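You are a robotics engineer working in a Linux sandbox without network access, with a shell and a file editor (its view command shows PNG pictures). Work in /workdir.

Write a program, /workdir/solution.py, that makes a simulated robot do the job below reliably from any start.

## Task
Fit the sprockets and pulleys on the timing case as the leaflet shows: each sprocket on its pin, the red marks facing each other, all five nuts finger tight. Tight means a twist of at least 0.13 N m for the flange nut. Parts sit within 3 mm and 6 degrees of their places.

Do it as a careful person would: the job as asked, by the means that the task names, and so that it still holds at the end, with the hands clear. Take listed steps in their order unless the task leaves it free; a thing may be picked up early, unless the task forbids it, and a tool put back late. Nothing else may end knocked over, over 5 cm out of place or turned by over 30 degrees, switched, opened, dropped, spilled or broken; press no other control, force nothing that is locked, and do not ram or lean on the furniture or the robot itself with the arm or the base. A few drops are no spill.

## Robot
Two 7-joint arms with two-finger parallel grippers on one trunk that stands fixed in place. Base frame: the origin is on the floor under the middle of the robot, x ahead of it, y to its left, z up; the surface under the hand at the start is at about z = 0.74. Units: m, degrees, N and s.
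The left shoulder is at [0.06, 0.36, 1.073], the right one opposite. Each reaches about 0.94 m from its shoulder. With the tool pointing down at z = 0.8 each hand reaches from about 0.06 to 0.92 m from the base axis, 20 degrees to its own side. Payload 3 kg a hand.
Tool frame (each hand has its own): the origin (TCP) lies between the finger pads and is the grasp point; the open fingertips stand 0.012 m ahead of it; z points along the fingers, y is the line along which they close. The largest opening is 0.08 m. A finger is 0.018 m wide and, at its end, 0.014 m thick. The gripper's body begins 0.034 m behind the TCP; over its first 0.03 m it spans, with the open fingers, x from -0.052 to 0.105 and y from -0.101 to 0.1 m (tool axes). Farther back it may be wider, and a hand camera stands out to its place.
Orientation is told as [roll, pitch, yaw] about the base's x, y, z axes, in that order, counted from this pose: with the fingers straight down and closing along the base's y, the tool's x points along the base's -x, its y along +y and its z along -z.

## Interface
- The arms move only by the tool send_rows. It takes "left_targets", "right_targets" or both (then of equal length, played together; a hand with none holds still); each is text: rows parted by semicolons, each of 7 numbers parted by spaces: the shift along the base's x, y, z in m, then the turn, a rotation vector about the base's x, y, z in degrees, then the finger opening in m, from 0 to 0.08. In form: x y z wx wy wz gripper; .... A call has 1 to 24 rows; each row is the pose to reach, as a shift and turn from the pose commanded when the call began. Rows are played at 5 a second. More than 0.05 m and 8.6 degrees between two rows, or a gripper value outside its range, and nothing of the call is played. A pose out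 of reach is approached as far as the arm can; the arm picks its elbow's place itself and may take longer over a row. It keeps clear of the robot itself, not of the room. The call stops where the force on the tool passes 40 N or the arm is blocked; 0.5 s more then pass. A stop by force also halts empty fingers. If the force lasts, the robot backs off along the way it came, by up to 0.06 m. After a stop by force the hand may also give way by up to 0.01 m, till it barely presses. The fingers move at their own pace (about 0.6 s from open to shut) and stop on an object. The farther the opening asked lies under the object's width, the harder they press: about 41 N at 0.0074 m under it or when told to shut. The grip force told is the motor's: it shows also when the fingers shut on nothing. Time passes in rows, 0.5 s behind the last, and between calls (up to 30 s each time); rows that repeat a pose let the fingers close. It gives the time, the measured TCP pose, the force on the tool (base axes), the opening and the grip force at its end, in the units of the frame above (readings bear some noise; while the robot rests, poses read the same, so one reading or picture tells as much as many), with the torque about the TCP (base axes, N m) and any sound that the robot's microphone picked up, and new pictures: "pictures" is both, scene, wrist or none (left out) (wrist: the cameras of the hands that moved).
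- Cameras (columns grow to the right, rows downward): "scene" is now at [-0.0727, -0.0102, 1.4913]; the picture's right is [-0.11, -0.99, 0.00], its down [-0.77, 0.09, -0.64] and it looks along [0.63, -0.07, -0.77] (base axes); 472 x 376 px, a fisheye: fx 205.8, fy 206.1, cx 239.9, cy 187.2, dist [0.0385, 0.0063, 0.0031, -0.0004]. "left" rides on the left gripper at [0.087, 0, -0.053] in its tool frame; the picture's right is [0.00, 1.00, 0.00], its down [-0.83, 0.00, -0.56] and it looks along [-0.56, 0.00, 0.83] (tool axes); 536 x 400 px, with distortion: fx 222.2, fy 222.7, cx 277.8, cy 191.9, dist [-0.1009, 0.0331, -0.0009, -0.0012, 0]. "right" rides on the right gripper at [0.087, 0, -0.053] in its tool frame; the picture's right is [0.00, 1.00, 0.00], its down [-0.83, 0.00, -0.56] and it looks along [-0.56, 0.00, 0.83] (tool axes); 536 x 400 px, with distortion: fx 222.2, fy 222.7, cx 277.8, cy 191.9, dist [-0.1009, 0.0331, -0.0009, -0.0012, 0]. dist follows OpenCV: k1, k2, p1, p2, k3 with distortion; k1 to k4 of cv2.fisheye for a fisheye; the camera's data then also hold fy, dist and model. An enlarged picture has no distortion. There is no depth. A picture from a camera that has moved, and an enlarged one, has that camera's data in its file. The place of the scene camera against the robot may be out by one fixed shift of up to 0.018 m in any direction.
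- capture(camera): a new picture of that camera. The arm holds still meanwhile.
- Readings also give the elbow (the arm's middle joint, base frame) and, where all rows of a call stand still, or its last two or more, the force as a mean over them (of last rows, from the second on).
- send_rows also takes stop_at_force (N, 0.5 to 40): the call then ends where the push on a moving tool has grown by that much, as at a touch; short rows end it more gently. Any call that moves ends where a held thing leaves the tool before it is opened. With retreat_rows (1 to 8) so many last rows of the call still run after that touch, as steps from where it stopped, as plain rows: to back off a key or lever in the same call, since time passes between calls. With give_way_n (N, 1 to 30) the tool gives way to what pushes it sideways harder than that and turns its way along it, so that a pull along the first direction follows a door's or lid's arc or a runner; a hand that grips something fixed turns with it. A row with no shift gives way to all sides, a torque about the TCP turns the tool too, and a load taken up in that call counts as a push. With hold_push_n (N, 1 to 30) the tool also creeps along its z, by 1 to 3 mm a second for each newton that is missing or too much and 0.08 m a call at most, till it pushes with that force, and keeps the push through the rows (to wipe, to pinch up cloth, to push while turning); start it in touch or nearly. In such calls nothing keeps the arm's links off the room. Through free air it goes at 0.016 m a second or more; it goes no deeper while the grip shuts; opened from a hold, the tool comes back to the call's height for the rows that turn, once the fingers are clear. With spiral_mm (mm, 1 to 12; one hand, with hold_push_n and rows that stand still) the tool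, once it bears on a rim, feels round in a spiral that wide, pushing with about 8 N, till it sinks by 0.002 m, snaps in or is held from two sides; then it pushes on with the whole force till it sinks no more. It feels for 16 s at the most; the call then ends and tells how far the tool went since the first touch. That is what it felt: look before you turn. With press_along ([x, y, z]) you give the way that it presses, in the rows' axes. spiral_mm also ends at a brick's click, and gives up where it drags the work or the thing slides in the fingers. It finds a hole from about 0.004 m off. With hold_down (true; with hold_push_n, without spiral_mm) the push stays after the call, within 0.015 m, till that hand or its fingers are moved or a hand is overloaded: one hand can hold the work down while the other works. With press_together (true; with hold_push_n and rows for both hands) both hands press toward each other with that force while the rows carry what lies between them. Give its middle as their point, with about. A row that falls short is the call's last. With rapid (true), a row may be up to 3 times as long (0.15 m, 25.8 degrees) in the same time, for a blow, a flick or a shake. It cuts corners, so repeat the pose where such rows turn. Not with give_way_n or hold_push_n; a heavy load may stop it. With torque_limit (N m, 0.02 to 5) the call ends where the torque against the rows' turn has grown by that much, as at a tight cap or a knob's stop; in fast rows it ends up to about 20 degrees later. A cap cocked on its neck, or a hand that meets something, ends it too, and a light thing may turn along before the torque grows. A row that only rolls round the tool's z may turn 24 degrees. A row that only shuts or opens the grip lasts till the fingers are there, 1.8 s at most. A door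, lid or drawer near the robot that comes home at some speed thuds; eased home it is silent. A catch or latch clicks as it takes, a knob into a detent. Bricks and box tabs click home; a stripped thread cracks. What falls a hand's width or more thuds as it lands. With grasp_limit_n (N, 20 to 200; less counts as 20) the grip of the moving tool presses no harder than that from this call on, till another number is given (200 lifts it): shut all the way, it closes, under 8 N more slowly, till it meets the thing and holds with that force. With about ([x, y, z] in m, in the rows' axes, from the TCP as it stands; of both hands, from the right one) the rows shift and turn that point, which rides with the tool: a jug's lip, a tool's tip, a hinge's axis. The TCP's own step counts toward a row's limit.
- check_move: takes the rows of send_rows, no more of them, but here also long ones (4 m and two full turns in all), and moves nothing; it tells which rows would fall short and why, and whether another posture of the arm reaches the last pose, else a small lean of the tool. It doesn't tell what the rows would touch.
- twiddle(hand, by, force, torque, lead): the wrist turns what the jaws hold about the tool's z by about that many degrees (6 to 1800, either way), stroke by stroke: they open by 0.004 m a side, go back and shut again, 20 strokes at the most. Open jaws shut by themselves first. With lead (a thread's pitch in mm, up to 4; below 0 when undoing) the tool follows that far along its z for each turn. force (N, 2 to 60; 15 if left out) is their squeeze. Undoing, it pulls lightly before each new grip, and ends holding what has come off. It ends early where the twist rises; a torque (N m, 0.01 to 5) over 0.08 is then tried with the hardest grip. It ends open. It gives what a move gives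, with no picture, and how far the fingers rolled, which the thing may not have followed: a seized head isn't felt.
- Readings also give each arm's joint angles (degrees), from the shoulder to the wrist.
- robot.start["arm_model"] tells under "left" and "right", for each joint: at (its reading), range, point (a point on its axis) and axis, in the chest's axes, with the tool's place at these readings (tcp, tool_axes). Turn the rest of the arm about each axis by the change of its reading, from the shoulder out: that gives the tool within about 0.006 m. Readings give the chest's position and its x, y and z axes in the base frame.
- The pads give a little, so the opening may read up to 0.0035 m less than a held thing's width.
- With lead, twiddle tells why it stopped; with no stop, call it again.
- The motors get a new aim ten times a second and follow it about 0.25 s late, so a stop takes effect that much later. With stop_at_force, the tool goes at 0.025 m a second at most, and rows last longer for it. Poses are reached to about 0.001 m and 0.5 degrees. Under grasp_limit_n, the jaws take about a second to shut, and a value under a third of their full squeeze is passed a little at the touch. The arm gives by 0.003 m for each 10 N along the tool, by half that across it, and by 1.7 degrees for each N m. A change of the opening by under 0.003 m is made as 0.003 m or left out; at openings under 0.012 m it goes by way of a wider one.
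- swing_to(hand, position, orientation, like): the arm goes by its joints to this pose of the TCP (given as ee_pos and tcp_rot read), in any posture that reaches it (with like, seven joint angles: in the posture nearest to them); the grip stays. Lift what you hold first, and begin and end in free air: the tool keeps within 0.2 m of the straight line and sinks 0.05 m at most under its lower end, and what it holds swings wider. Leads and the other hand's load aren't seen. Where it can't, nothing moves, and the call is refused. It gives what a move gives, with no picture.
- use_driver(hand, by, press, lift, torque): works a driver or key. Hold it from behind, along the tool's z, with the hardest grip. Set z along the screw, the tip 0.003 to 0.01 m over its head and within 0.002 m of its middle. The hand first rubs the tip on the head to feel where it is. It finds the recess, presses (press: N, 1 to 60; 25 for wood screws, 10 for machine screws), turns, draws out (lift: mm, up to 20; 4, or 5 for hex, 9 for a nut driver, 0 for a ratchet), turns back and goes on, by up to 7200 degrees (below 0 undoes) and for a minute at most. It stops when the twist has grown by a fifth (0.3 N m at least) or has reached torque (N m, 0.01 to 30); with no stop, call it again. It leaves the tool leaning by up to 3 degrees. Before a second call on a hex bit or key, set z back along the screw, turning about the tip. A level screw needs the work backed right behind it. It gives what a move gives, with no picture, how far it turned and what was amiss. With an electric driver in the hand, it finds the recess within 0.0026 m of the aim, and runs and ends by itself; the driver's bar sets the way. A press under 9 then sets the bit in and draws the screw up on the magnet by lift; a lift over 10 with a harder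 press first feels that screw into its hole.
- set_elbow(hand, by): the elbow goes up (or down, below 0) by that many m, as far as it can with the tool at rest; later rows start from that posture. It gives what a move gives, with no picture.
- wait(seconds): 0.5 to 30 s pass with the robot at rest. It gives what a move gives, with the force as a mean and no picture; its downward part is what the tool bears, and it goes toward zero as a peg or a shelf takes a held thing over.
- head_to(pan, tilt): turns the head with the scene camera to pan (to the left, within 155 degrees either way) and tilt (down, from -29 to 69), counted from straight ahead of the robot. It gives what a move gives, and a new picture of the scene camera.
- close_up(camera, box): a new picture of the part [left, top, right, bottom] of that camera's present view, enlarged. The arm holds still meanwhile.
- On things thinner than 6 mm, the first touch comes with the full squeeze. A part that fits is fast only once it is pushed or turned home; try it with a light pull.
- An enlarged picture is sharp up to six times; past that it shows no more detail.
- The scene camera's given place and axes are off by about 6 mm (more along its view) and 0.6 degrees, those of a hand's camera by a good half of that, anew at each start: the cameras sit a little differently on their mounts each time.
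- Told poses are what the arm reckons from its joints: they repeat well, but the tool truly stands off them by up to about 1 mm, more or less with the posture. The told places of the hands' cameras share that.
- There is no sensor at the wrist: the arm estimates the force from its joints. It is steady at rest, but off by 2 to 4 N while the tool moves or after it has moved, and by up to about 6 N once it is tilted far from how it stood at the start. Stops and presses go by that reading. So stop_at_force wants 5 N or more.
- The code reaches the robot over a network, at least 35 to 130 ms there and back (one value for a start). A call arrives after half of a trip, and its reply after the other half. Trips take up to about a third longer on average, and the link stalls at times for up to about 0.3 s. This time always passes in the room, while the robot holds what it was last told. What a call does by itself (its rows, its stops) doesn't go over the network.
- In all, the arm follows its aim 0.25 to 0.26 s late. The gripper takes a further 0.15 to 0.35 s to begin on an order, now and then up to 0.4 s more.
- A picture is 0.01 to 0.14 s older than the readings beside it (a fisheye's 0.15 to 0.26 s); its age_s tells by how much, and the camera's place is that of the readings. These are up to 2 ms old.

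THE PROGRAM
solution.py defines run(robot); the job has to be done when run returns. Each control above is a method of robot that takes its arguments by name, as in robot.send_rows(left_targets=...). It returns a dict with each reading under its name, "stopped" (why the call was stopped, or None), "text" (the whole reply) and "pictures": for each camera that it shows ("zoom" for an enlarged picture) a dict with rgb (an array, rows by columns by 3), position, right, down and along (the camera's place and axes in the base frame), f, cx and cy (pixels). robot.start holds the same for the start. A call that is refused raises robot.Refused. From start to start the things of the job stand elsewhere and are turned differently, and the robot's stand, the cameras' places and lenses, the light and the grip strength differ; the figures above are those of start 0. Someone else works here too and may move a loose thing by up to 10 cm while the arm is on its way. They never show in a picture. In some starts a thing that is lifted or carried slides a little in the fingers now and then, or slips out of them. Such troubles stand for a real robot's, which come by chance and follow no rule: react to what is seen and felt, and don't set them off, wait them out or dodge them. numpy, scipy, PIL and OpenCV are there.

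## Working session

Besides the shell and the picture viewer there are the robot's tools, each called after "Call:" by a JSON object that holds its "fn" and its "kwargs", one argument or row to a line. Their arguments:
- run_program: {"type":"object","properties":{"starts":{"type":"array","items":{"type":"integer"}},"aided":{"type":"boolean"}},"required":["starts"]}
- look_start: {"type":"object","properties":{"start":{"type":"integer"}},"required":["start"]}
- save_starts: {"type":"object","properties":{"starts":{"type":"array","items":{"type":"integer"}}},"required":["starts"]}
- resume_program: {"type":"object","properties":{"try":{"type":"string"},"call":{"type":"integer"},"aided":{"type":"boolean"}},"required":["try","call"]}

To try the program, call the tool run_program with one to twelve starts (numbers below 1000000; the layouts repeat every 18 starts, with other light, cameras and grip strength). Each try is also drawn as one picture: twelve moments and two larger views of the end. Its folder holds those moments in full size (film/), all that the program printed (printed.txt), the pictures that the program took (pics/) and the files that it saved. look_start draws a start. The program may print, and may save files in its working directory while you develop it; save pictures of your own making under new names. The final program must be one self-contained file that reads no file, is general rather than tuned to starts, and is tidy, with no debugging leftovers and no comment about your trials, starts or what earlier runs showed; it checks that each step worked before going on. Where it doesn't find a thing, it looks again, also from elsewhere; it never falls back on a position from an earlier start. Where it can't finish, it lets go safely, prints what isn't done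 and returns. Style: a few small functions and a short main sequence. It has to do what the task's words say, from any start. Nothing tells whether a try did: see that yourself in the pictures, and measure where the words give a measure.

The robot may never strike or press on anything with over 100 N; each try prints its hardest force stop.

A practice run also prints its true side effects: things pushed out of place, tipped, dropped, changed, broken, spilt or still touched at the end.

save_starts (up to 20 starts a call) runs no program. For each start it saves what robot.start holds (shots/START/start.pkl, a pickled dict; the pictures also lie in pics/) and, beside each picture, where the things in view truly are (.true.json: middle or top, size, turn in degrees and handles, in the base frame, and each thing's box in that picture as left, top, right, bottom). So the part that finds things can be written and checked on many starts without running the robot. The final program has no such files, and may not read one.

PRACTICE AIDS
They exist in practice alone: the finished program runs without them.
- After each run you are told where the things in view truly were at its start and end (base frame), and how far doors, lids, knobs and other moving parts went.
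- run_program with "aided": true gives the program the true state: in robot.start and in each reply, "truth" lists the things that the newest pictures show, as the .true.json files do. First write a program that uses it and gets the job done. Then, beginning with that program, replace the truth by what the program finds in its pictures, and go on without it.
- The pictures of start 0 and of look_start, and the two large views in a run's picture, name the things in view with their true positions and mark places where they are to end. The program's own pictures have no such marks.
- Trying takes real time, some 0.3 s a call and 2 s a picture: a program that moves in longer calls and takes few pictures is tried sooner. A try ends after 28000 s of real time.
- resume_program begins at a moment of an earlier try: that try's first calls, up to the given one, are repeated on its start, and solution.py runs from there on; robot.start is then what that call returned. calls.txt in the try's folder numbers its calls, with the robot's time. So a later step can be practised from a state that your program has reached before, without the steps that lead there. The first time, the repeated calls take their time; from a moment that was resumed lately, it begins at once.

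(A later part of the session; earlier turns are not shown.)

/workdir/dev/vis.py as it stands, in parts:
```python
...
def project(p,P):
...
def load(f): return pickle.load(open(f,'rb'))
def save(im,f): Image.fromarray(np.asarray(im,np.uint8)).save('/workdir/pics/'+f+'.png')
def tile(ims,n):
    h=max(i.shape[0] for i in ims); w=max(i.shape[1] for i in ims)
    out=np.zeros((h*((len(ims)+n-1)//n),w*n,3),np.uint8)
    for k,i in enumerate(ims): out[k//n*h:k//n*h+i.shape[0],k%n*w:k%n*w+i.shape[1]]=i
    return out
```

```bash
cd /workdir && ls && ls dev runs && cat dev/base1.py && cat dev/vis.py && cat dev/metro.py && cat solution.py | tail -40
```

```text
dev
pics
runs
shots
solution.py
start0
dev:
base0.py
base1.py
leaf.py
m1.py
m2.py
m3.py
m4.py
metro.py
mont.py
vis.py

runs:
002_start1
003_start0
004_start0
005_start0
007_start0
008_start0
009_start0
010_start0
011_start0
011_start1
011_start10
011_start11
011_start2
011_start3
011_start4
011_start5
011_start6
011_start7
011_start8
011_start9
import numpy as np, pickle, time
from PIL import Image
from scipy.spatial.transform import Rotation as Rot
np.set_printoptions(precision=2,suppress=True,linewidth=200)
R0=np.diag([-1.,1,-1])
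def rpy(r,p,y): return Rot.from_euler('xyz',[r,p,y],degrees=True).as_matrix()@R0
CAMP=np.array([0.087,0,-0.053]); CAMR=np.array([[0,1,0],[-0.827,0,-0.562],[-0.562,0,0.827]])
class Arm:
    def __init__(s,robot,side):
        s.r=robot; s.side=side; s.take(robot.start); s.g=80
    def take(s,r):
        s.last=r; s.p=np.array(r[s.side+'_ee_pos'])*1e3; s.R=rpy(*r[s.side+'_tcp_rot']); s.f=np.array(r[s.side+'_force']); return r
    def rows(s,d,w=(0,0,0),g=None,n=1,hold=0,**kw):
        s.g=s.g if g is None else g; d=np.array(d)/1e3; w=np.array(w,float)
        rows=';'.join(' '.join('%.5f'%v for v in [*(d*min(1,i/n)),*(w*min(1,i/n)),s.g/1e3]) for i in range(1,n+hold+1))
        r=s.take(s.r.send_rows(**{s.side+'_targets':rows},**kw))
        if r['stopped']: print('STOP',r['stopped'])
        return r
    def go(s,p=None,R=None,g=None,step=40,hold=0,**kw):
        p=s.p if p is None else np.array(p,float); R=s.R if R is None else R
        while True:
            d=p-s.p; w=Rot.from_matrix(R@s.R.T).as_rotvec(degrees=True)
            n=max(1,int(np.ceil(max(np.linalg.norm(d)/step,np.linalg.norm(w)/8)))); m=min(n,22)
            r=s.rows(d*m/n,w*m/n,g,m,hold,**kw)
            if m==n or r['stopped']: return r
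    def fine(s,p,R=None,g=None,n=3):
        R=s.R if R is None else R
        for i in range(n):
            s.go(p,R,g); print('   err',s.p-p,Rot.from_matrix(R@s.R.T).as_rotvec(degrees=True))
            if np.abs(s.p-p).max()<0.16: break
    def say(s,t,full=False):
        r=s.last; print(t,'t',r['clock'],s.p,r[s.side+'_tcp_rot'],'F',s.f,'T',r[s.side+'_torque'],'open',r[s.side+'_opening'],r[s.side+'_grasp_force'],[l for l in r['text'].split('\n') if not any(l.startswith(k) for k in ('clock','left_','right_','chest','head pan','left joints','right joints'))])
    def zoom(a,P,rad,name):
        d=CAMR@(a.R.T@(np.asarray(P)-a.p)/1e3-CAMP); x,y=d[:2]/d[2]; r2=x*x+y*y; k=1-0.1009*r2+0.0331*r2*r2
        u,v=x*k*222.2+277.8,y*k*222.7+191.9; h=max(rad/1e3/d[2]*222,34)
        box=[int(max(0,u-h*1.34)),int(max(0,v-h)),int(min(536,u+h*1.34)),int(min(400,v+h))]
        r=a.r.close_up(camera=a.side,box=box); p=r['pictures']['zoom']; p['tcp']=a.p/1e3; p['R']=a.R; p['side']=a.side
        pickle.dump(p,open(name+'.pkl','wb')); return p
import numpy as np,cv2,pickle,json
from PIL import Image
def project(p,P):
    d=np.asarray(P,float)-p['position']; z=d@p['along']; z=np.where(z<1e-3,1e-3,z)
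    x=d@p['right']/z; y=d@p['down']/z
    k=p.get('dist')
    if k is not None and p.get('model')=='fisheye':
        r=np.hypot(x,y)+1e-9; t=np.arctan(r); s=t*(1+k[0]*t**2+k[1]*t**4+k[2]*t**6+k[3]*t**8)/r; x,y=x*s,y*s
    elif k is not None:
        r2=x*x+y*y; s=1+k[0]*r2+k[1]*r2*r2
        x,y=x*s+2*k[2]*x*y+k[3]*(r2+2*x*x), y*s+k[2]*(r2+2*y*y)+2*k[3]*x*y
    return np.stack([x*p['f']+p['cx'],y*p.get('fy',p['f'])+p['cy']],-1)
def ortho(p,c,half,res,z,grid=None):
    hx,hy=(half,half) if np.isscalar(half) else half
    xs=c[0]+np.arange(hx,-hx,-res); ys=c[1]+np.arange(hy,-hy,-res)
    Y,X=np.meshgrid(ys,xs); uv=project(p,np.stack([X,Y,np.full_like(X,z)],-1)).astype('f4')
    im=cv2.remap(np.asarray(p['rgb'],np.uint8),uv[...,0],uv[...,1],cv2.INTER_CUBIC)
    if grid:
        for x in np.arange(np.ceil(xs[-1]/grid)*grid,xs[0],grid):
            r=int((xs[0]-x)/res); cv2.line(im,(0,r),(10,r),(255,255,0),1); cv2.putText(im,'%.3f'%x,(12,r+4),0,0.4,(255,255,0),1)
        for y in np.arange(np.ceil(ys[-1]/grid)*grid,ys[0],grid):
            r=int((ys[0]-y)/res); cv2.line(im,(r,0),(r,10),(255,255,0),1); cv2.putText(im,'%.3f'%y,(r-15,22),0,0.4,(255,255,0),1)
    return im
def load(f): return pickle.load(open(f,'rb'))
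def save(im,f): Image.fromarray(np.asarray(im,np.uint8)).save('/workdir/pics/'+f+'.png')
def tile(ims,n):
    h=max(i.shape[0] for i in ims); w=max(i.shape[1] for i in ims)
    out=np.zeros((h*((len(ims)+n-1)//n),w*n,3),np.uint8)
    for k,i in enumerate(ims): out[k//n*h:k//n*h+i.shape[0],k%n*w:k%n*w+i.shape[1]]=i
    return out
from vis import *
from scipy.optimize import least_squares
from scipy.spatial.transform import Rotation as Rot
from scipy.ndimage import map_coordinates
np.set_printoptions(precision=3,suppress=True,linewidth=200)
# shape: list of (sign,x,y,[(r,z)...]) in mm, z ascending
def inside(shape,P):
    m=np.zeros(P.shape[:-1],bool)
    for s,x,y,prof in shape:
        r,z=np.array(prof,float).T; z=z+np.arange(len(z))*1e-6
        k=(np.hypot(P[...,0]-x,P[...,1]-y)<np.interp(P[...,2],z,r)-0.1*s)&(P[...,2]>z[0]+0.05*s)&(P[...,2]<z[-1]-0.05*s)
        m=m|k if s>0 else m&~k
    return m
def samples(shape,eye,ns=None):
    P=[];T=[];N=[];i=0
    for s,x,y,prof in shape:
        for j,(r,z) in enumerate(prof):
            n=ns[i] if ns else max(24,int(r*4)); i+=1; N.append(n)
            a=np.arange(n)*2*np.pi/n
            P.append(np.c_[x+r*np.cos(a),y+r*np.sin(a),np.full(n,z)]);T.append(np.c_[-np.sin(a),np.cos(a),0*a])
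            if s>0 and j:
                r0,z0=prof[j-1]
                n=ns[i] if ns else (int((z-z0)/1.5) if abs(r-r0)<0.01 else 0); i+=1; N.append(n)
                b=np.arctan2(eye[1]-y,eye[0]-x); c=np.arccos(min(1,r/np.hypot(eye[1]-y,eye[0]-x)))
                for a in (b+c,b-c):
                    zz=z0+(z-z0)*(np.arange(n)+.5)/max(n,1)
                    P.append(np.c_[x+r*np.cos(a)+0*zz,y+r*np.sin(a)+0*zz,zz]);T.append(np.tile([0,0,1.],(n,1)))
    return np.vstack(P),np.vstack(T),N
def visible(shape,P,eye):
    d=eye-P; d/=np.linalg.norm(d,axis=1)[:,None]
    t=np.r_[0,np.geomspace(0.4,80,50)]
    return ~inside(shape,P[:,None]+d[:,None]*t[None,:,None]).any(1)
CAMP=np.array([0.0866,0,-0.054]); CAMR=np.array([[0,1,0],[-0.8268,0,-0.5625],[-0.5625,0,0.8268]])
def corrected(p,m,mode='cam'):
    A=np.array([p['right'],p['down'],p['along']]); pos=p['position']
    if mode=='tcp': A=CAMR@p['R'].T; pos=p['tcp']+p['R']@CAMP
    if mode=='mix': pos=p['tcp']+A.T@CAMR@CAMP
    q=dict(p); q['position']=pos+A.T@m[:3]*1e-3; A=Rot.from_rotvec(m[3:6],degrees=True).as_matrix()@A
    q['right'],q['down'],q['along']=A
    if len(m)>6: q['f']=p['f']*(1+m[6]*0.01)
    return q
def grads(p,s=1.0):
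    im=cv2.GaussianBlur(np.sqrt(np.asarray(p['rgb'],'f4')+4)*16,(0,0),s)
    return cv2.Sobel(im,-1,1,0)/8,cv2.Sobel(im,-1,0,1)/8
def match(G,uv,n,w):
    t=np.arange(-w,w+.01,0.25); Q=(uv[:,None]+n[:,None]*t[None,:,None]).astype('f4')
    gx,gy=[cv2.remap(g,Q[...,0],Q[...,1],cv2.INTER_CUBIC) for g in G]
    s=np.linalg.norm(gx*n[:,0,None,None]+gy*n[:,1,None,None],axis=-1)-np.linalg.norm(gx*n[:,1,None,None]-gy*n[:,0,None,None],axis=-1)
    pk=np.zeros_like(s); pk[:,1:-1]=np.where((s[:,1:-1]>=s[:,2:])&(s[:,1:-1]>=s[:,:-2]),s[:,1:-1],0); pk=np.maximum(pk,0)
    k=(np.sqrt(pk)*np.exp(-(t/w)**2)).argmax(1); g=pk[np.arange(len(k)),k]
    return uv+n*t[k][:,None],np.where(g>3,np.sqrt(g/(g+8)),0)
def bundle(views,build,x0,free,ws=(10,6,4,2.5,2,1.5),draw='t1',mode='cam',prior=None):
    # build(x,name)->(shape,origin mm,mount)
    x=dict(x0); G={n:grads(p) for n,p in views.items()}
    for w in ws:
        data=[]
        for n,p in views.items():
            sh,o,m=build(x,n); q=corrected(p,m,mode); eye=q['position']*1e3-o
            P,T,N=samples(sh,eye); v=visible(sh,P,eye); P=P[v];T=T[v]
            uv=project(q,(P+o)/1e3); t=project(q,(P+o+T*.1)/1e3)-uv; t/=np.linalg.norm(t,axis=1)[:,None]; nn=np.c_[-t[:,1],t[:,0]]
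            tg,wt=match(G[n],uv,nn,w); data.append((n,N,v,nn,tg,wt))
        def res(z):
            y=dict(x); y.update(zip(free,z)); out=[]
            for n,N,v,nn,tg,wt in data:
                sh,o,m=build(y,n); q=corrected(views[n],m,mode)
                P=samples(sh,q['position']*1e3-o,N)[0][v]
                out.append(((project(q,(P+o)/1e3)-tg)*nn).sum(1)*wt)
            out.append(np.array([(y[k]-x0[k])*(prior or {}).get(k,0.05) for k in free]))
            return np.concatenate(out)
        s=least_squares(res,[x[k] for k in free],loss='cauchy',f_scale=w/4,max_nfev=12); x.update(zip(free,s.x))
    print('rms',np.sqrt(np.mean(s.fun**2)),'cost',s.cost,{k:round(float(x[k]),2) for k in free})
    ims=[]
    for n,p in views.items():
        sh,o,m=build(x,n); q=corrected(p,m,mode); eye=q['position']*1e3-o
        P,T,N=samples(sh,eye); uv=project(q,(P[visible(sh,P,eye)]+o)/1e3)
        im=cv2.resize(np.asarray(p['rgb'],np.uint8),None,fx=2,fy=2,interpolation=cv2.INTER_CUBIC)
        for u,v in uv: cv2.circle(im,(int(u*2+1),int(v*2+1)),1,(255,0,255),-1)
        lo=np.maximum(uv.min(0)*2-20,0).astype(int); hi=(uv.max(0)*2+20).astype(int)
        ims.append(im[lo[1]:hi[1],lo[0]:hi[0]][::-1,::-1])
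    if draw: save(tile(ims[:6],3),draw)
    return x
        s.last=r; s.p=np.array(r[s.side+'_ee_pos'])*1e3; s.R=rpy(*r[s.side+'_tcp_rot']); s.f=np.array(r[s.side+'_force']); return r
    def rows(s,d,w=(0,0,0),g=None,n=1,hold=0,**kw):
        s.g=s.g if g is None else g; d=np.array(d)/1e3; w=np.array(w,float)
        rows=';'.join(' '.join('%.5f'%v for v in [*(d*min(1,i/n)),*(w*min(1,i/n)),s.g/1e3]) for i in range(1,n+hold+1))
        r=s.take(s.r.send_rows(**{s.side+'_targets':rows},**kw))
        if r['stopped']: print('STOP',r['stopped'])
        return r
    def go(s,p=None,R=None,g=None,step=40,hold=0,**kw):
        p=s.p if p is None else np.array(p,float); R=s.R if R is None else R
        while True:
            d=p-s.p; w=Rot.from_matrix(R@s.R.T).as_rotvec(degrees=True)
            n=max(1,int(np.ceil(max(np.linalg.norm(d)/step,np.linalg.norm(w)/8)))); m=min(n,22)
            r=s.rows(d*m/n,w*m/n,g,m,hold,**kw)
            if m==n or r['stopped']: return r
    def fine(s,p,R=None,g=None,n=3):
        R=s.R if R is None else R
        for i in range(n):
            s.go(p,R,g); print('   err',s.p-p,Rot.from_matrix(R@s.R.T).as_rotvec(degrees=True))
            if np.abs(s.p-p).max()<0.16: break
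    def say(s,t,full=False):
        r=s.last; print(t,'t',r['clock'],s.p,r[s.side+'_tcp_rot'],'F',s.f,'T',r[s.side+'_torque'],'open',r[s.side+'_opening'],r[s.side+'_grasp_force'],[l for l in r['text'].split('\n') if not any(l.startswith(k) for k in ('clock','left_','right_','chest','head pan','left joints','right joints'))])
    def zoom(a,P,rad,name):
        d=CAMR@(a.R.T@(np.asarray(P)-a.p)/1e3-CAMP); x,y=d[:2]/d[2]; r2=x*x+y*y; k=1-0.1009*r2+0.0331*r2*r2
        u,v=x*k*222.2+277.8,y*k*222.7+191.9; h=max(rad/1e3/d[2]*222,34)
        box=[int(max(0,u-h*1.34)),int(max(0,v-h)),int(min(536,u+h*1.34)),int(min(400,v+h))]
        r=a.r.close_up(camera=a.side,box=box); p=r['pictures']['zoom']; p['tcp']=a.p/1e3; p['R']=a.R; p['side']=a.side
        pickle.dump(p,open(name+'.pkl','wb')); return p
def run(robot):
    t0=time.time()
    L=Arm(robot,'left'); R=Arm(robot,'right')
    k=0
    for a,ys in ((L,(120,420)),(R,(-170,-470))):
        a.go([min(a.p[0],600),a.p[1],1100],g=80)
    R.go([450,-450,1100])
    for a,ys in ((L,(120,420)),(R,(-170,-470))):
        for x,y,pit in ((420,ys[0],15),(690,ys[0],0),(690,ys[1],0),(420,ys[1],15)):
            a.go([x,y,1090],rpy(0,pit,0),step=48); a.say('s')
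            r=robot.close_up(camera=a.side,box=[114,0,442,245]); p=r['pictures']['zoom']; p['tcp']=a.p/1e3; p['R']=a.R; p['side']=a.side
            pickle.dump(p,open('s%d.pkl'%k,'wb')); k+=1
    print('real',time.time()-t0)
```

```bash
cd /workdir && ls runs/011_start0 runs/011_start0/* | head -60; cat shots/0/pics/000_scene.true.json | head -c 5000; echo; ls shots/0 shots/0/pics; python3 -c "
import pickle
s=pickle.load(open('shots/0/start.pkl','rb'))
print(s.keys())
print(s['arm_model'])
p=pickle.load(open('runs/011_start0/s1.pkl','rb'))
print({k:(v if k!='rgb' else v.shape) for k,v in p.items()})
"
```

```text
runs/011_start0/calls.txt
runs/011_start0/film.png
runs/011_start0/printed.txt
runs/011_start0/s0.pkl
runs/011_start0/s1.pkl
runs/011_start0/s2.pkl
runs/011_start0/s3.pkl
runs/011_start0/s4.pkl
runs/011_start0/s5.pkl
runs/011_start0/s6.pkl
runs/011_start0/s7.pkl
runs/011_start0/solution.py

runs/011_start0:
calls.txt
film
film.png
pics
printed.txt
s0.pkl
s1.pkl
s2.pkl
s3.pkl
s4.pkl
s5.pkl
s6.pkl
s7.pkl
solution.py

runs/011_start0/film:
00_0s.png
01_0s.png
02_6s.png
03_6s.png
04_6s.png
05_12s.png
06_12s.png
07_19s.png
08_19s.png
09_19s.png
10_19s.png
11_19s.png

runs/011_start0/pics:
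000_left.json
000_left.png
000_right.json
000_right.png
000_scene.json
000_scene.png
005_zoom.json
005_zoom.png
008_zoom.json
008_zoom.png
010_zoom.json
010_zoom.png
012_zoom.json
012_zoom.png
015_zoom.json
015_zoom.png
{"time_s": 0.0, "things": [{"name": "drive pin", "centre": [0.781, 0.14, 0.752], "size": [0.008, 0.008, 0.024], "yaw": 49.0, "tilt": 0, "foot_top_z": [0.74, 0.764]}, {"name": "cam sprocket", "centre": [0.53, 0.13, 0.755], "size": [0.104, 0.104, 0.03], "yaw": -122.0, "tilt": 0, "foot_top_z": [0.74, 0.77], "box": [184, 179, 206, 198]}, {"name": "sprocket washer", "centre": [0.718, 0.338, 0.756], "size": [0.036, 0.036, 0.005], "yaw": -86.0, "tilt": 0, "foot_top_z": [0.754, 0.759]}, {"name": "drive pin", "centre": [0.671, 0.192, 0.752], "size": [0.008, 0.008, 0.024], "yaw": -4.0, "tilt": 0, "foot_top_z": [0.74, 0.764]}, {"name": "cam sprocket", "centre": [0.846, 0.302, 0.755], "size": [0.104, 0.104, 0.03], "yaw": 172.0, "tilt": 0, "foot_top_z": [0.74, 0.77], "box": [159, 141, 177, 157]}, {"name": "sprocket washer", "centre": [0.722, 0.283, 0.756], "size": [0.036, 0.036, 0.005], "yaw": -86.0, "tilt": 0, "foot_top_z": [0.754, 0.759]}, {"name": "crank sprocket", "centre": [0.7, -0.605, 0.753], "size": [0.052, 0.052, 0.026], "yaw": -149.0, "tilt": 0, "foot_top_z": [0.74, 0.766], "box": [321, 147, 332, 156]}, {"name": "belt guide", "centre": [0.936, -0.398, 0.756], "size": [0.056, 0.056, 0.004], "yaw": -80.0, "tilt": 0, "foot_top_z": [0.754, 0.758], "box": [277, 126, 286, 132]}, {"name": "idler pulley", "centre": [0.565, -0.293, 0.753], "size": [0.056, 0.056, 0.026], "yaw": 177.0, "tilt": 0, "foot_top_z": [0.74, 0.766], "box": [275, 168, 287, 179]}, {"name": "tensioner pulley", "centre": [0.812, -0.184, 0.753], "size": [0.056, 0.056, 0.026], "yaw": -157.0, "tilt":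 0, "foot_top_z": [0.74, 0.766], "box": [246, 139, 257, 147]}, {"name": "flange nut", "centre": [0.746, -0.351, 0.746], "size": [0.022, 0.022, 0.013], "yaw": 149.0, "tilt": 0, "foot_top_z": [0.74, 0.753]}, {"name": "flange nut", "centre": [0.649, -0.434, 0.746], "size": [0.022, 0.022, 0.013], "yaw": -80.0, "tilt": 0, "foot_top_z": [0.74, 0.753]}, {"name": "flange nut", "centre": [0.765, -0.528, 0.746], "size": [0.022, 0.022, 0.013], "yaw": -156.0, "tilt": 0, "foot_top_z": [0.74, 0.753]}, {"name": "flange nut", "centre": [0.843, -0.382, 0.746], "size": [0.022, 0.022, 0.013], "yaw": 30.0, "tilt": 0, "foot_top_z": [0.74, 0.753]}, {"name": "flange nut", "centre": [0.637, -0.347, 0.746], "size": [0.022, 0.022, 0.013], "yaw": -135.0, "tilt": 0, "foot_top_z": [0.74, 0.753]}, {"name": "pin rack", "centre": [0.65, 0.295, 0.748], "size": [0.088, 0.052, 0.016], "yaw": -90.0, "tilt": 0, "foot_top_z": [0.74, 0.756], "box": [156, 168, 174, 179]}]}
shots/0:
pics
start.pkl

shots/0/pics:
000_left.json
000_left.png
000_left.true.json
000_right.json
000_right.png
000_right.true.json
000_scene.json
000_scene.png
000_scene.true.json
dict_keys(['stopped', 'text', 'clock', 'left_ee_pos', 'left_tcp_rot', 'left_force', 'left_torque', 'left_opening', 'left_grasp_force', 'left_joint angles', 'left_elbow', 'right_ee_pos', 'right_tcp_rot', 'right_force', 'right_torque', 'right_opening', 'right_grasp_force', 'right_joint angles', 'right_elbow', 'chest position', 'chest axes', 'head pan, tilt', 'pictures', 'arm_model'])
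{'left': {'at': [6.4, -6.25, 27.28, 128.12, 3.39, 57.43, 31.72], 'range': [[-164.0, 164.0], [-99.0, 99.0], [-164.0, 164.0], [6.0, 174.0], [-164.0, 164.0], [-33.0, 179.0], [-209.0, 119.0]], 'point': [[0.06, 0.36, 0.0], [0.06, 0.36, 0.0], [0.0258, 0.3638, 0.3141], [0.0941, 0.3181, 0.3221], [0.4046, 0.1205, 0.1851], [0.4046, 0.1205, 0.1851], [0.4795, 0.0742, 0.0782]], 'axis': [[0.0, 0.0, -1.0], [0.1115, 0.9938, 0.0], [0.1081, -0.0121, -0.9941], [0.5518, 0.8325, 0.0499], [-0.7173, 0.4433, 0.5376], [0.5257, 0.8507, 0.0], [-0.0007, 0.0005, 1.0]], 'slides': [False, False, False, False, False, False, False], 'tcp': [0.4796, 0.0741, -0.0218], 'tool_axes': [[-1.0, -0.0001, -0.0007], [-0.0001, 1.0, -0.0005], [0.0007, -0.0005, -1.0]]}, 'right': {'at': [-6.16, -20.21, 0.58, 148.53, 0.22, 51.76, -5.79], 'range': [[-164.0, 164.0], [-99.0, 99.0], [-164.0, 164.0], [6.0, 174.0], [-164.0, 164.0], [-33.0, 179.0], [-209.0, 119.0]], 'point': [[0.06, -0.36, 0.0], [0.06, -0.36, 0.0], [-0.0486, -0.3483, 0.2965], [0.0285, -0.3558, 0.325], [0.3792, -0.3909, 0.1517], [0.3792, -0.3909, 0.1517], [0.4666, -0.3997, 0.0446]], 'axis': [[0.0, 0.0, 1.0], [0.1073, 0.9942, 0.0], [-0.3435, 0.0371, 0.9384], [0.0979, 0.9952, -0.0035], [0.7806, -0.079, -0.62], [0.1002, 0.995, -0.0005], [-0.0014, -0.0003, -1.0]], 'slides': [False, False, False, False, False, False, False], 'tcp': [0.4665, -0.3998, -0.0554], 'tool_axes': [[-1.0, -0.0006, 0.0014], [-0.0006, 1.0, -0.0003], [-0.0014, -0.0003, -1.0]]}}
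{'position': array([0.6049, 0.1204, 1.1458]), 'right': array([-0.0014,  1.    ,  0.0025]), 'down': array([ 8.338e-01, -1.000e-04,  5.521e-01]), 'along': array([ 0.5521,  0.0028, -0.8338]), 'f': 333.8, 'cx': 266.3, 'cy': 311.1, 'age_s': 0.047, 'rgb': (396, 536, 3), 'tcp': array([0.6905, 0.1199, 1.0899]), 'R': array([[-0.999901  , -0.00169658, -0.01396817],
       [-0.00174516,  0.99999247,  0.00346628],
       [ 0.01396218,  0.00349031, -0.99989643]]), 'side': 'left'}
```

View /workdir/start0/pics/000_scene.png

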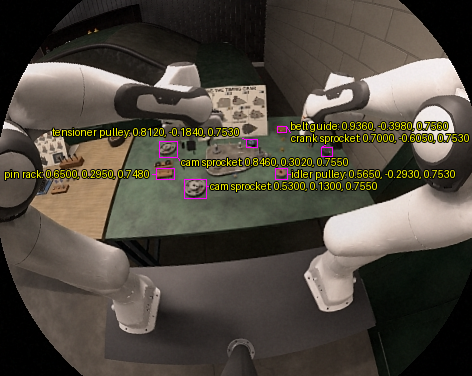

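```bash
cd /workdir/dev && python3 -c "
from vis import *
ims=[load('../runs/011_start0/s%d.pkl'%k)['rgb'][::-1,::-1] for k in range(8)]
save(tile([ims[i] for i in (2,1,5,6,3,0,4,7)],4),'sv0')
"
```

```text
(no output)
```

View /workdir/pics/sv0.png

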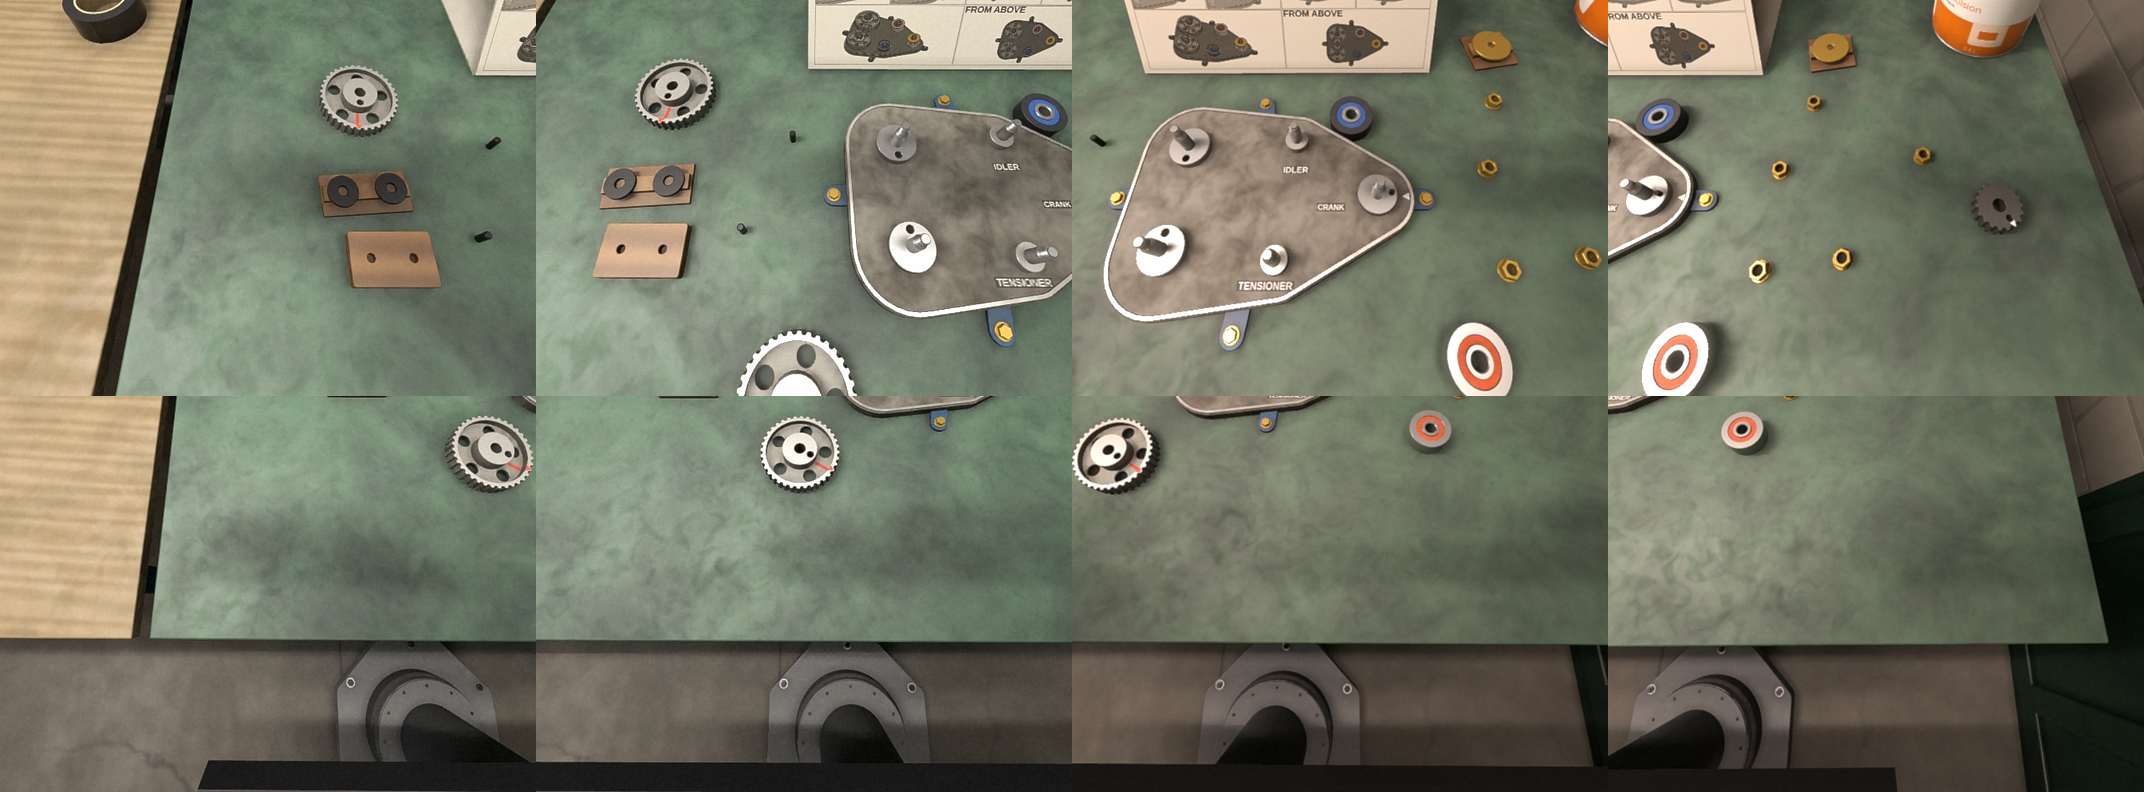

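```bash
cd /workdir/dev && cat > mos.py <<'E'
from vis import *
import sys
def mosaic(s,res=0.0014,z=0.745):
    xs=np.arange(1.05,0.28,-res); ys=np.arange(0.68,-0.72,-res)
    Y,X=np.meshgrid(ys,xs); P=np.stack([X,Y,np.full_like(X,z)],-1)
    best=np.full(X.shape,-9.); out=np.zeros(X.shape+(3,),np.uint8)
    for k in range(8):
        p=load('../runs/011_start%d/s%d.pkl'%(s,k)); uv=project(p,P).astype('f4'); h,w=p['rgb'].shape[:2]
        m=np.minimum(np.minimum(uv[...,0],w-uv[...,0])/w,np.minimum(uv[...,1],h-uv[...,1])/h)
        im=cv2.remap(p['rgb'],uv[...,0],uv[...,1],cv2.INTER_LINEAR); k=(m>best)&(m>0); out[k]=im[k]; best[k]=m[k]
    return out
if __name__=='__main__':
    ss=list(map(int,sys.argv[1:])); save(tile([mosaic(s) for s in ss],2),'mos')
E
python3 mos.py 1 2 3 4 5 6
```

```text
(no output)
```

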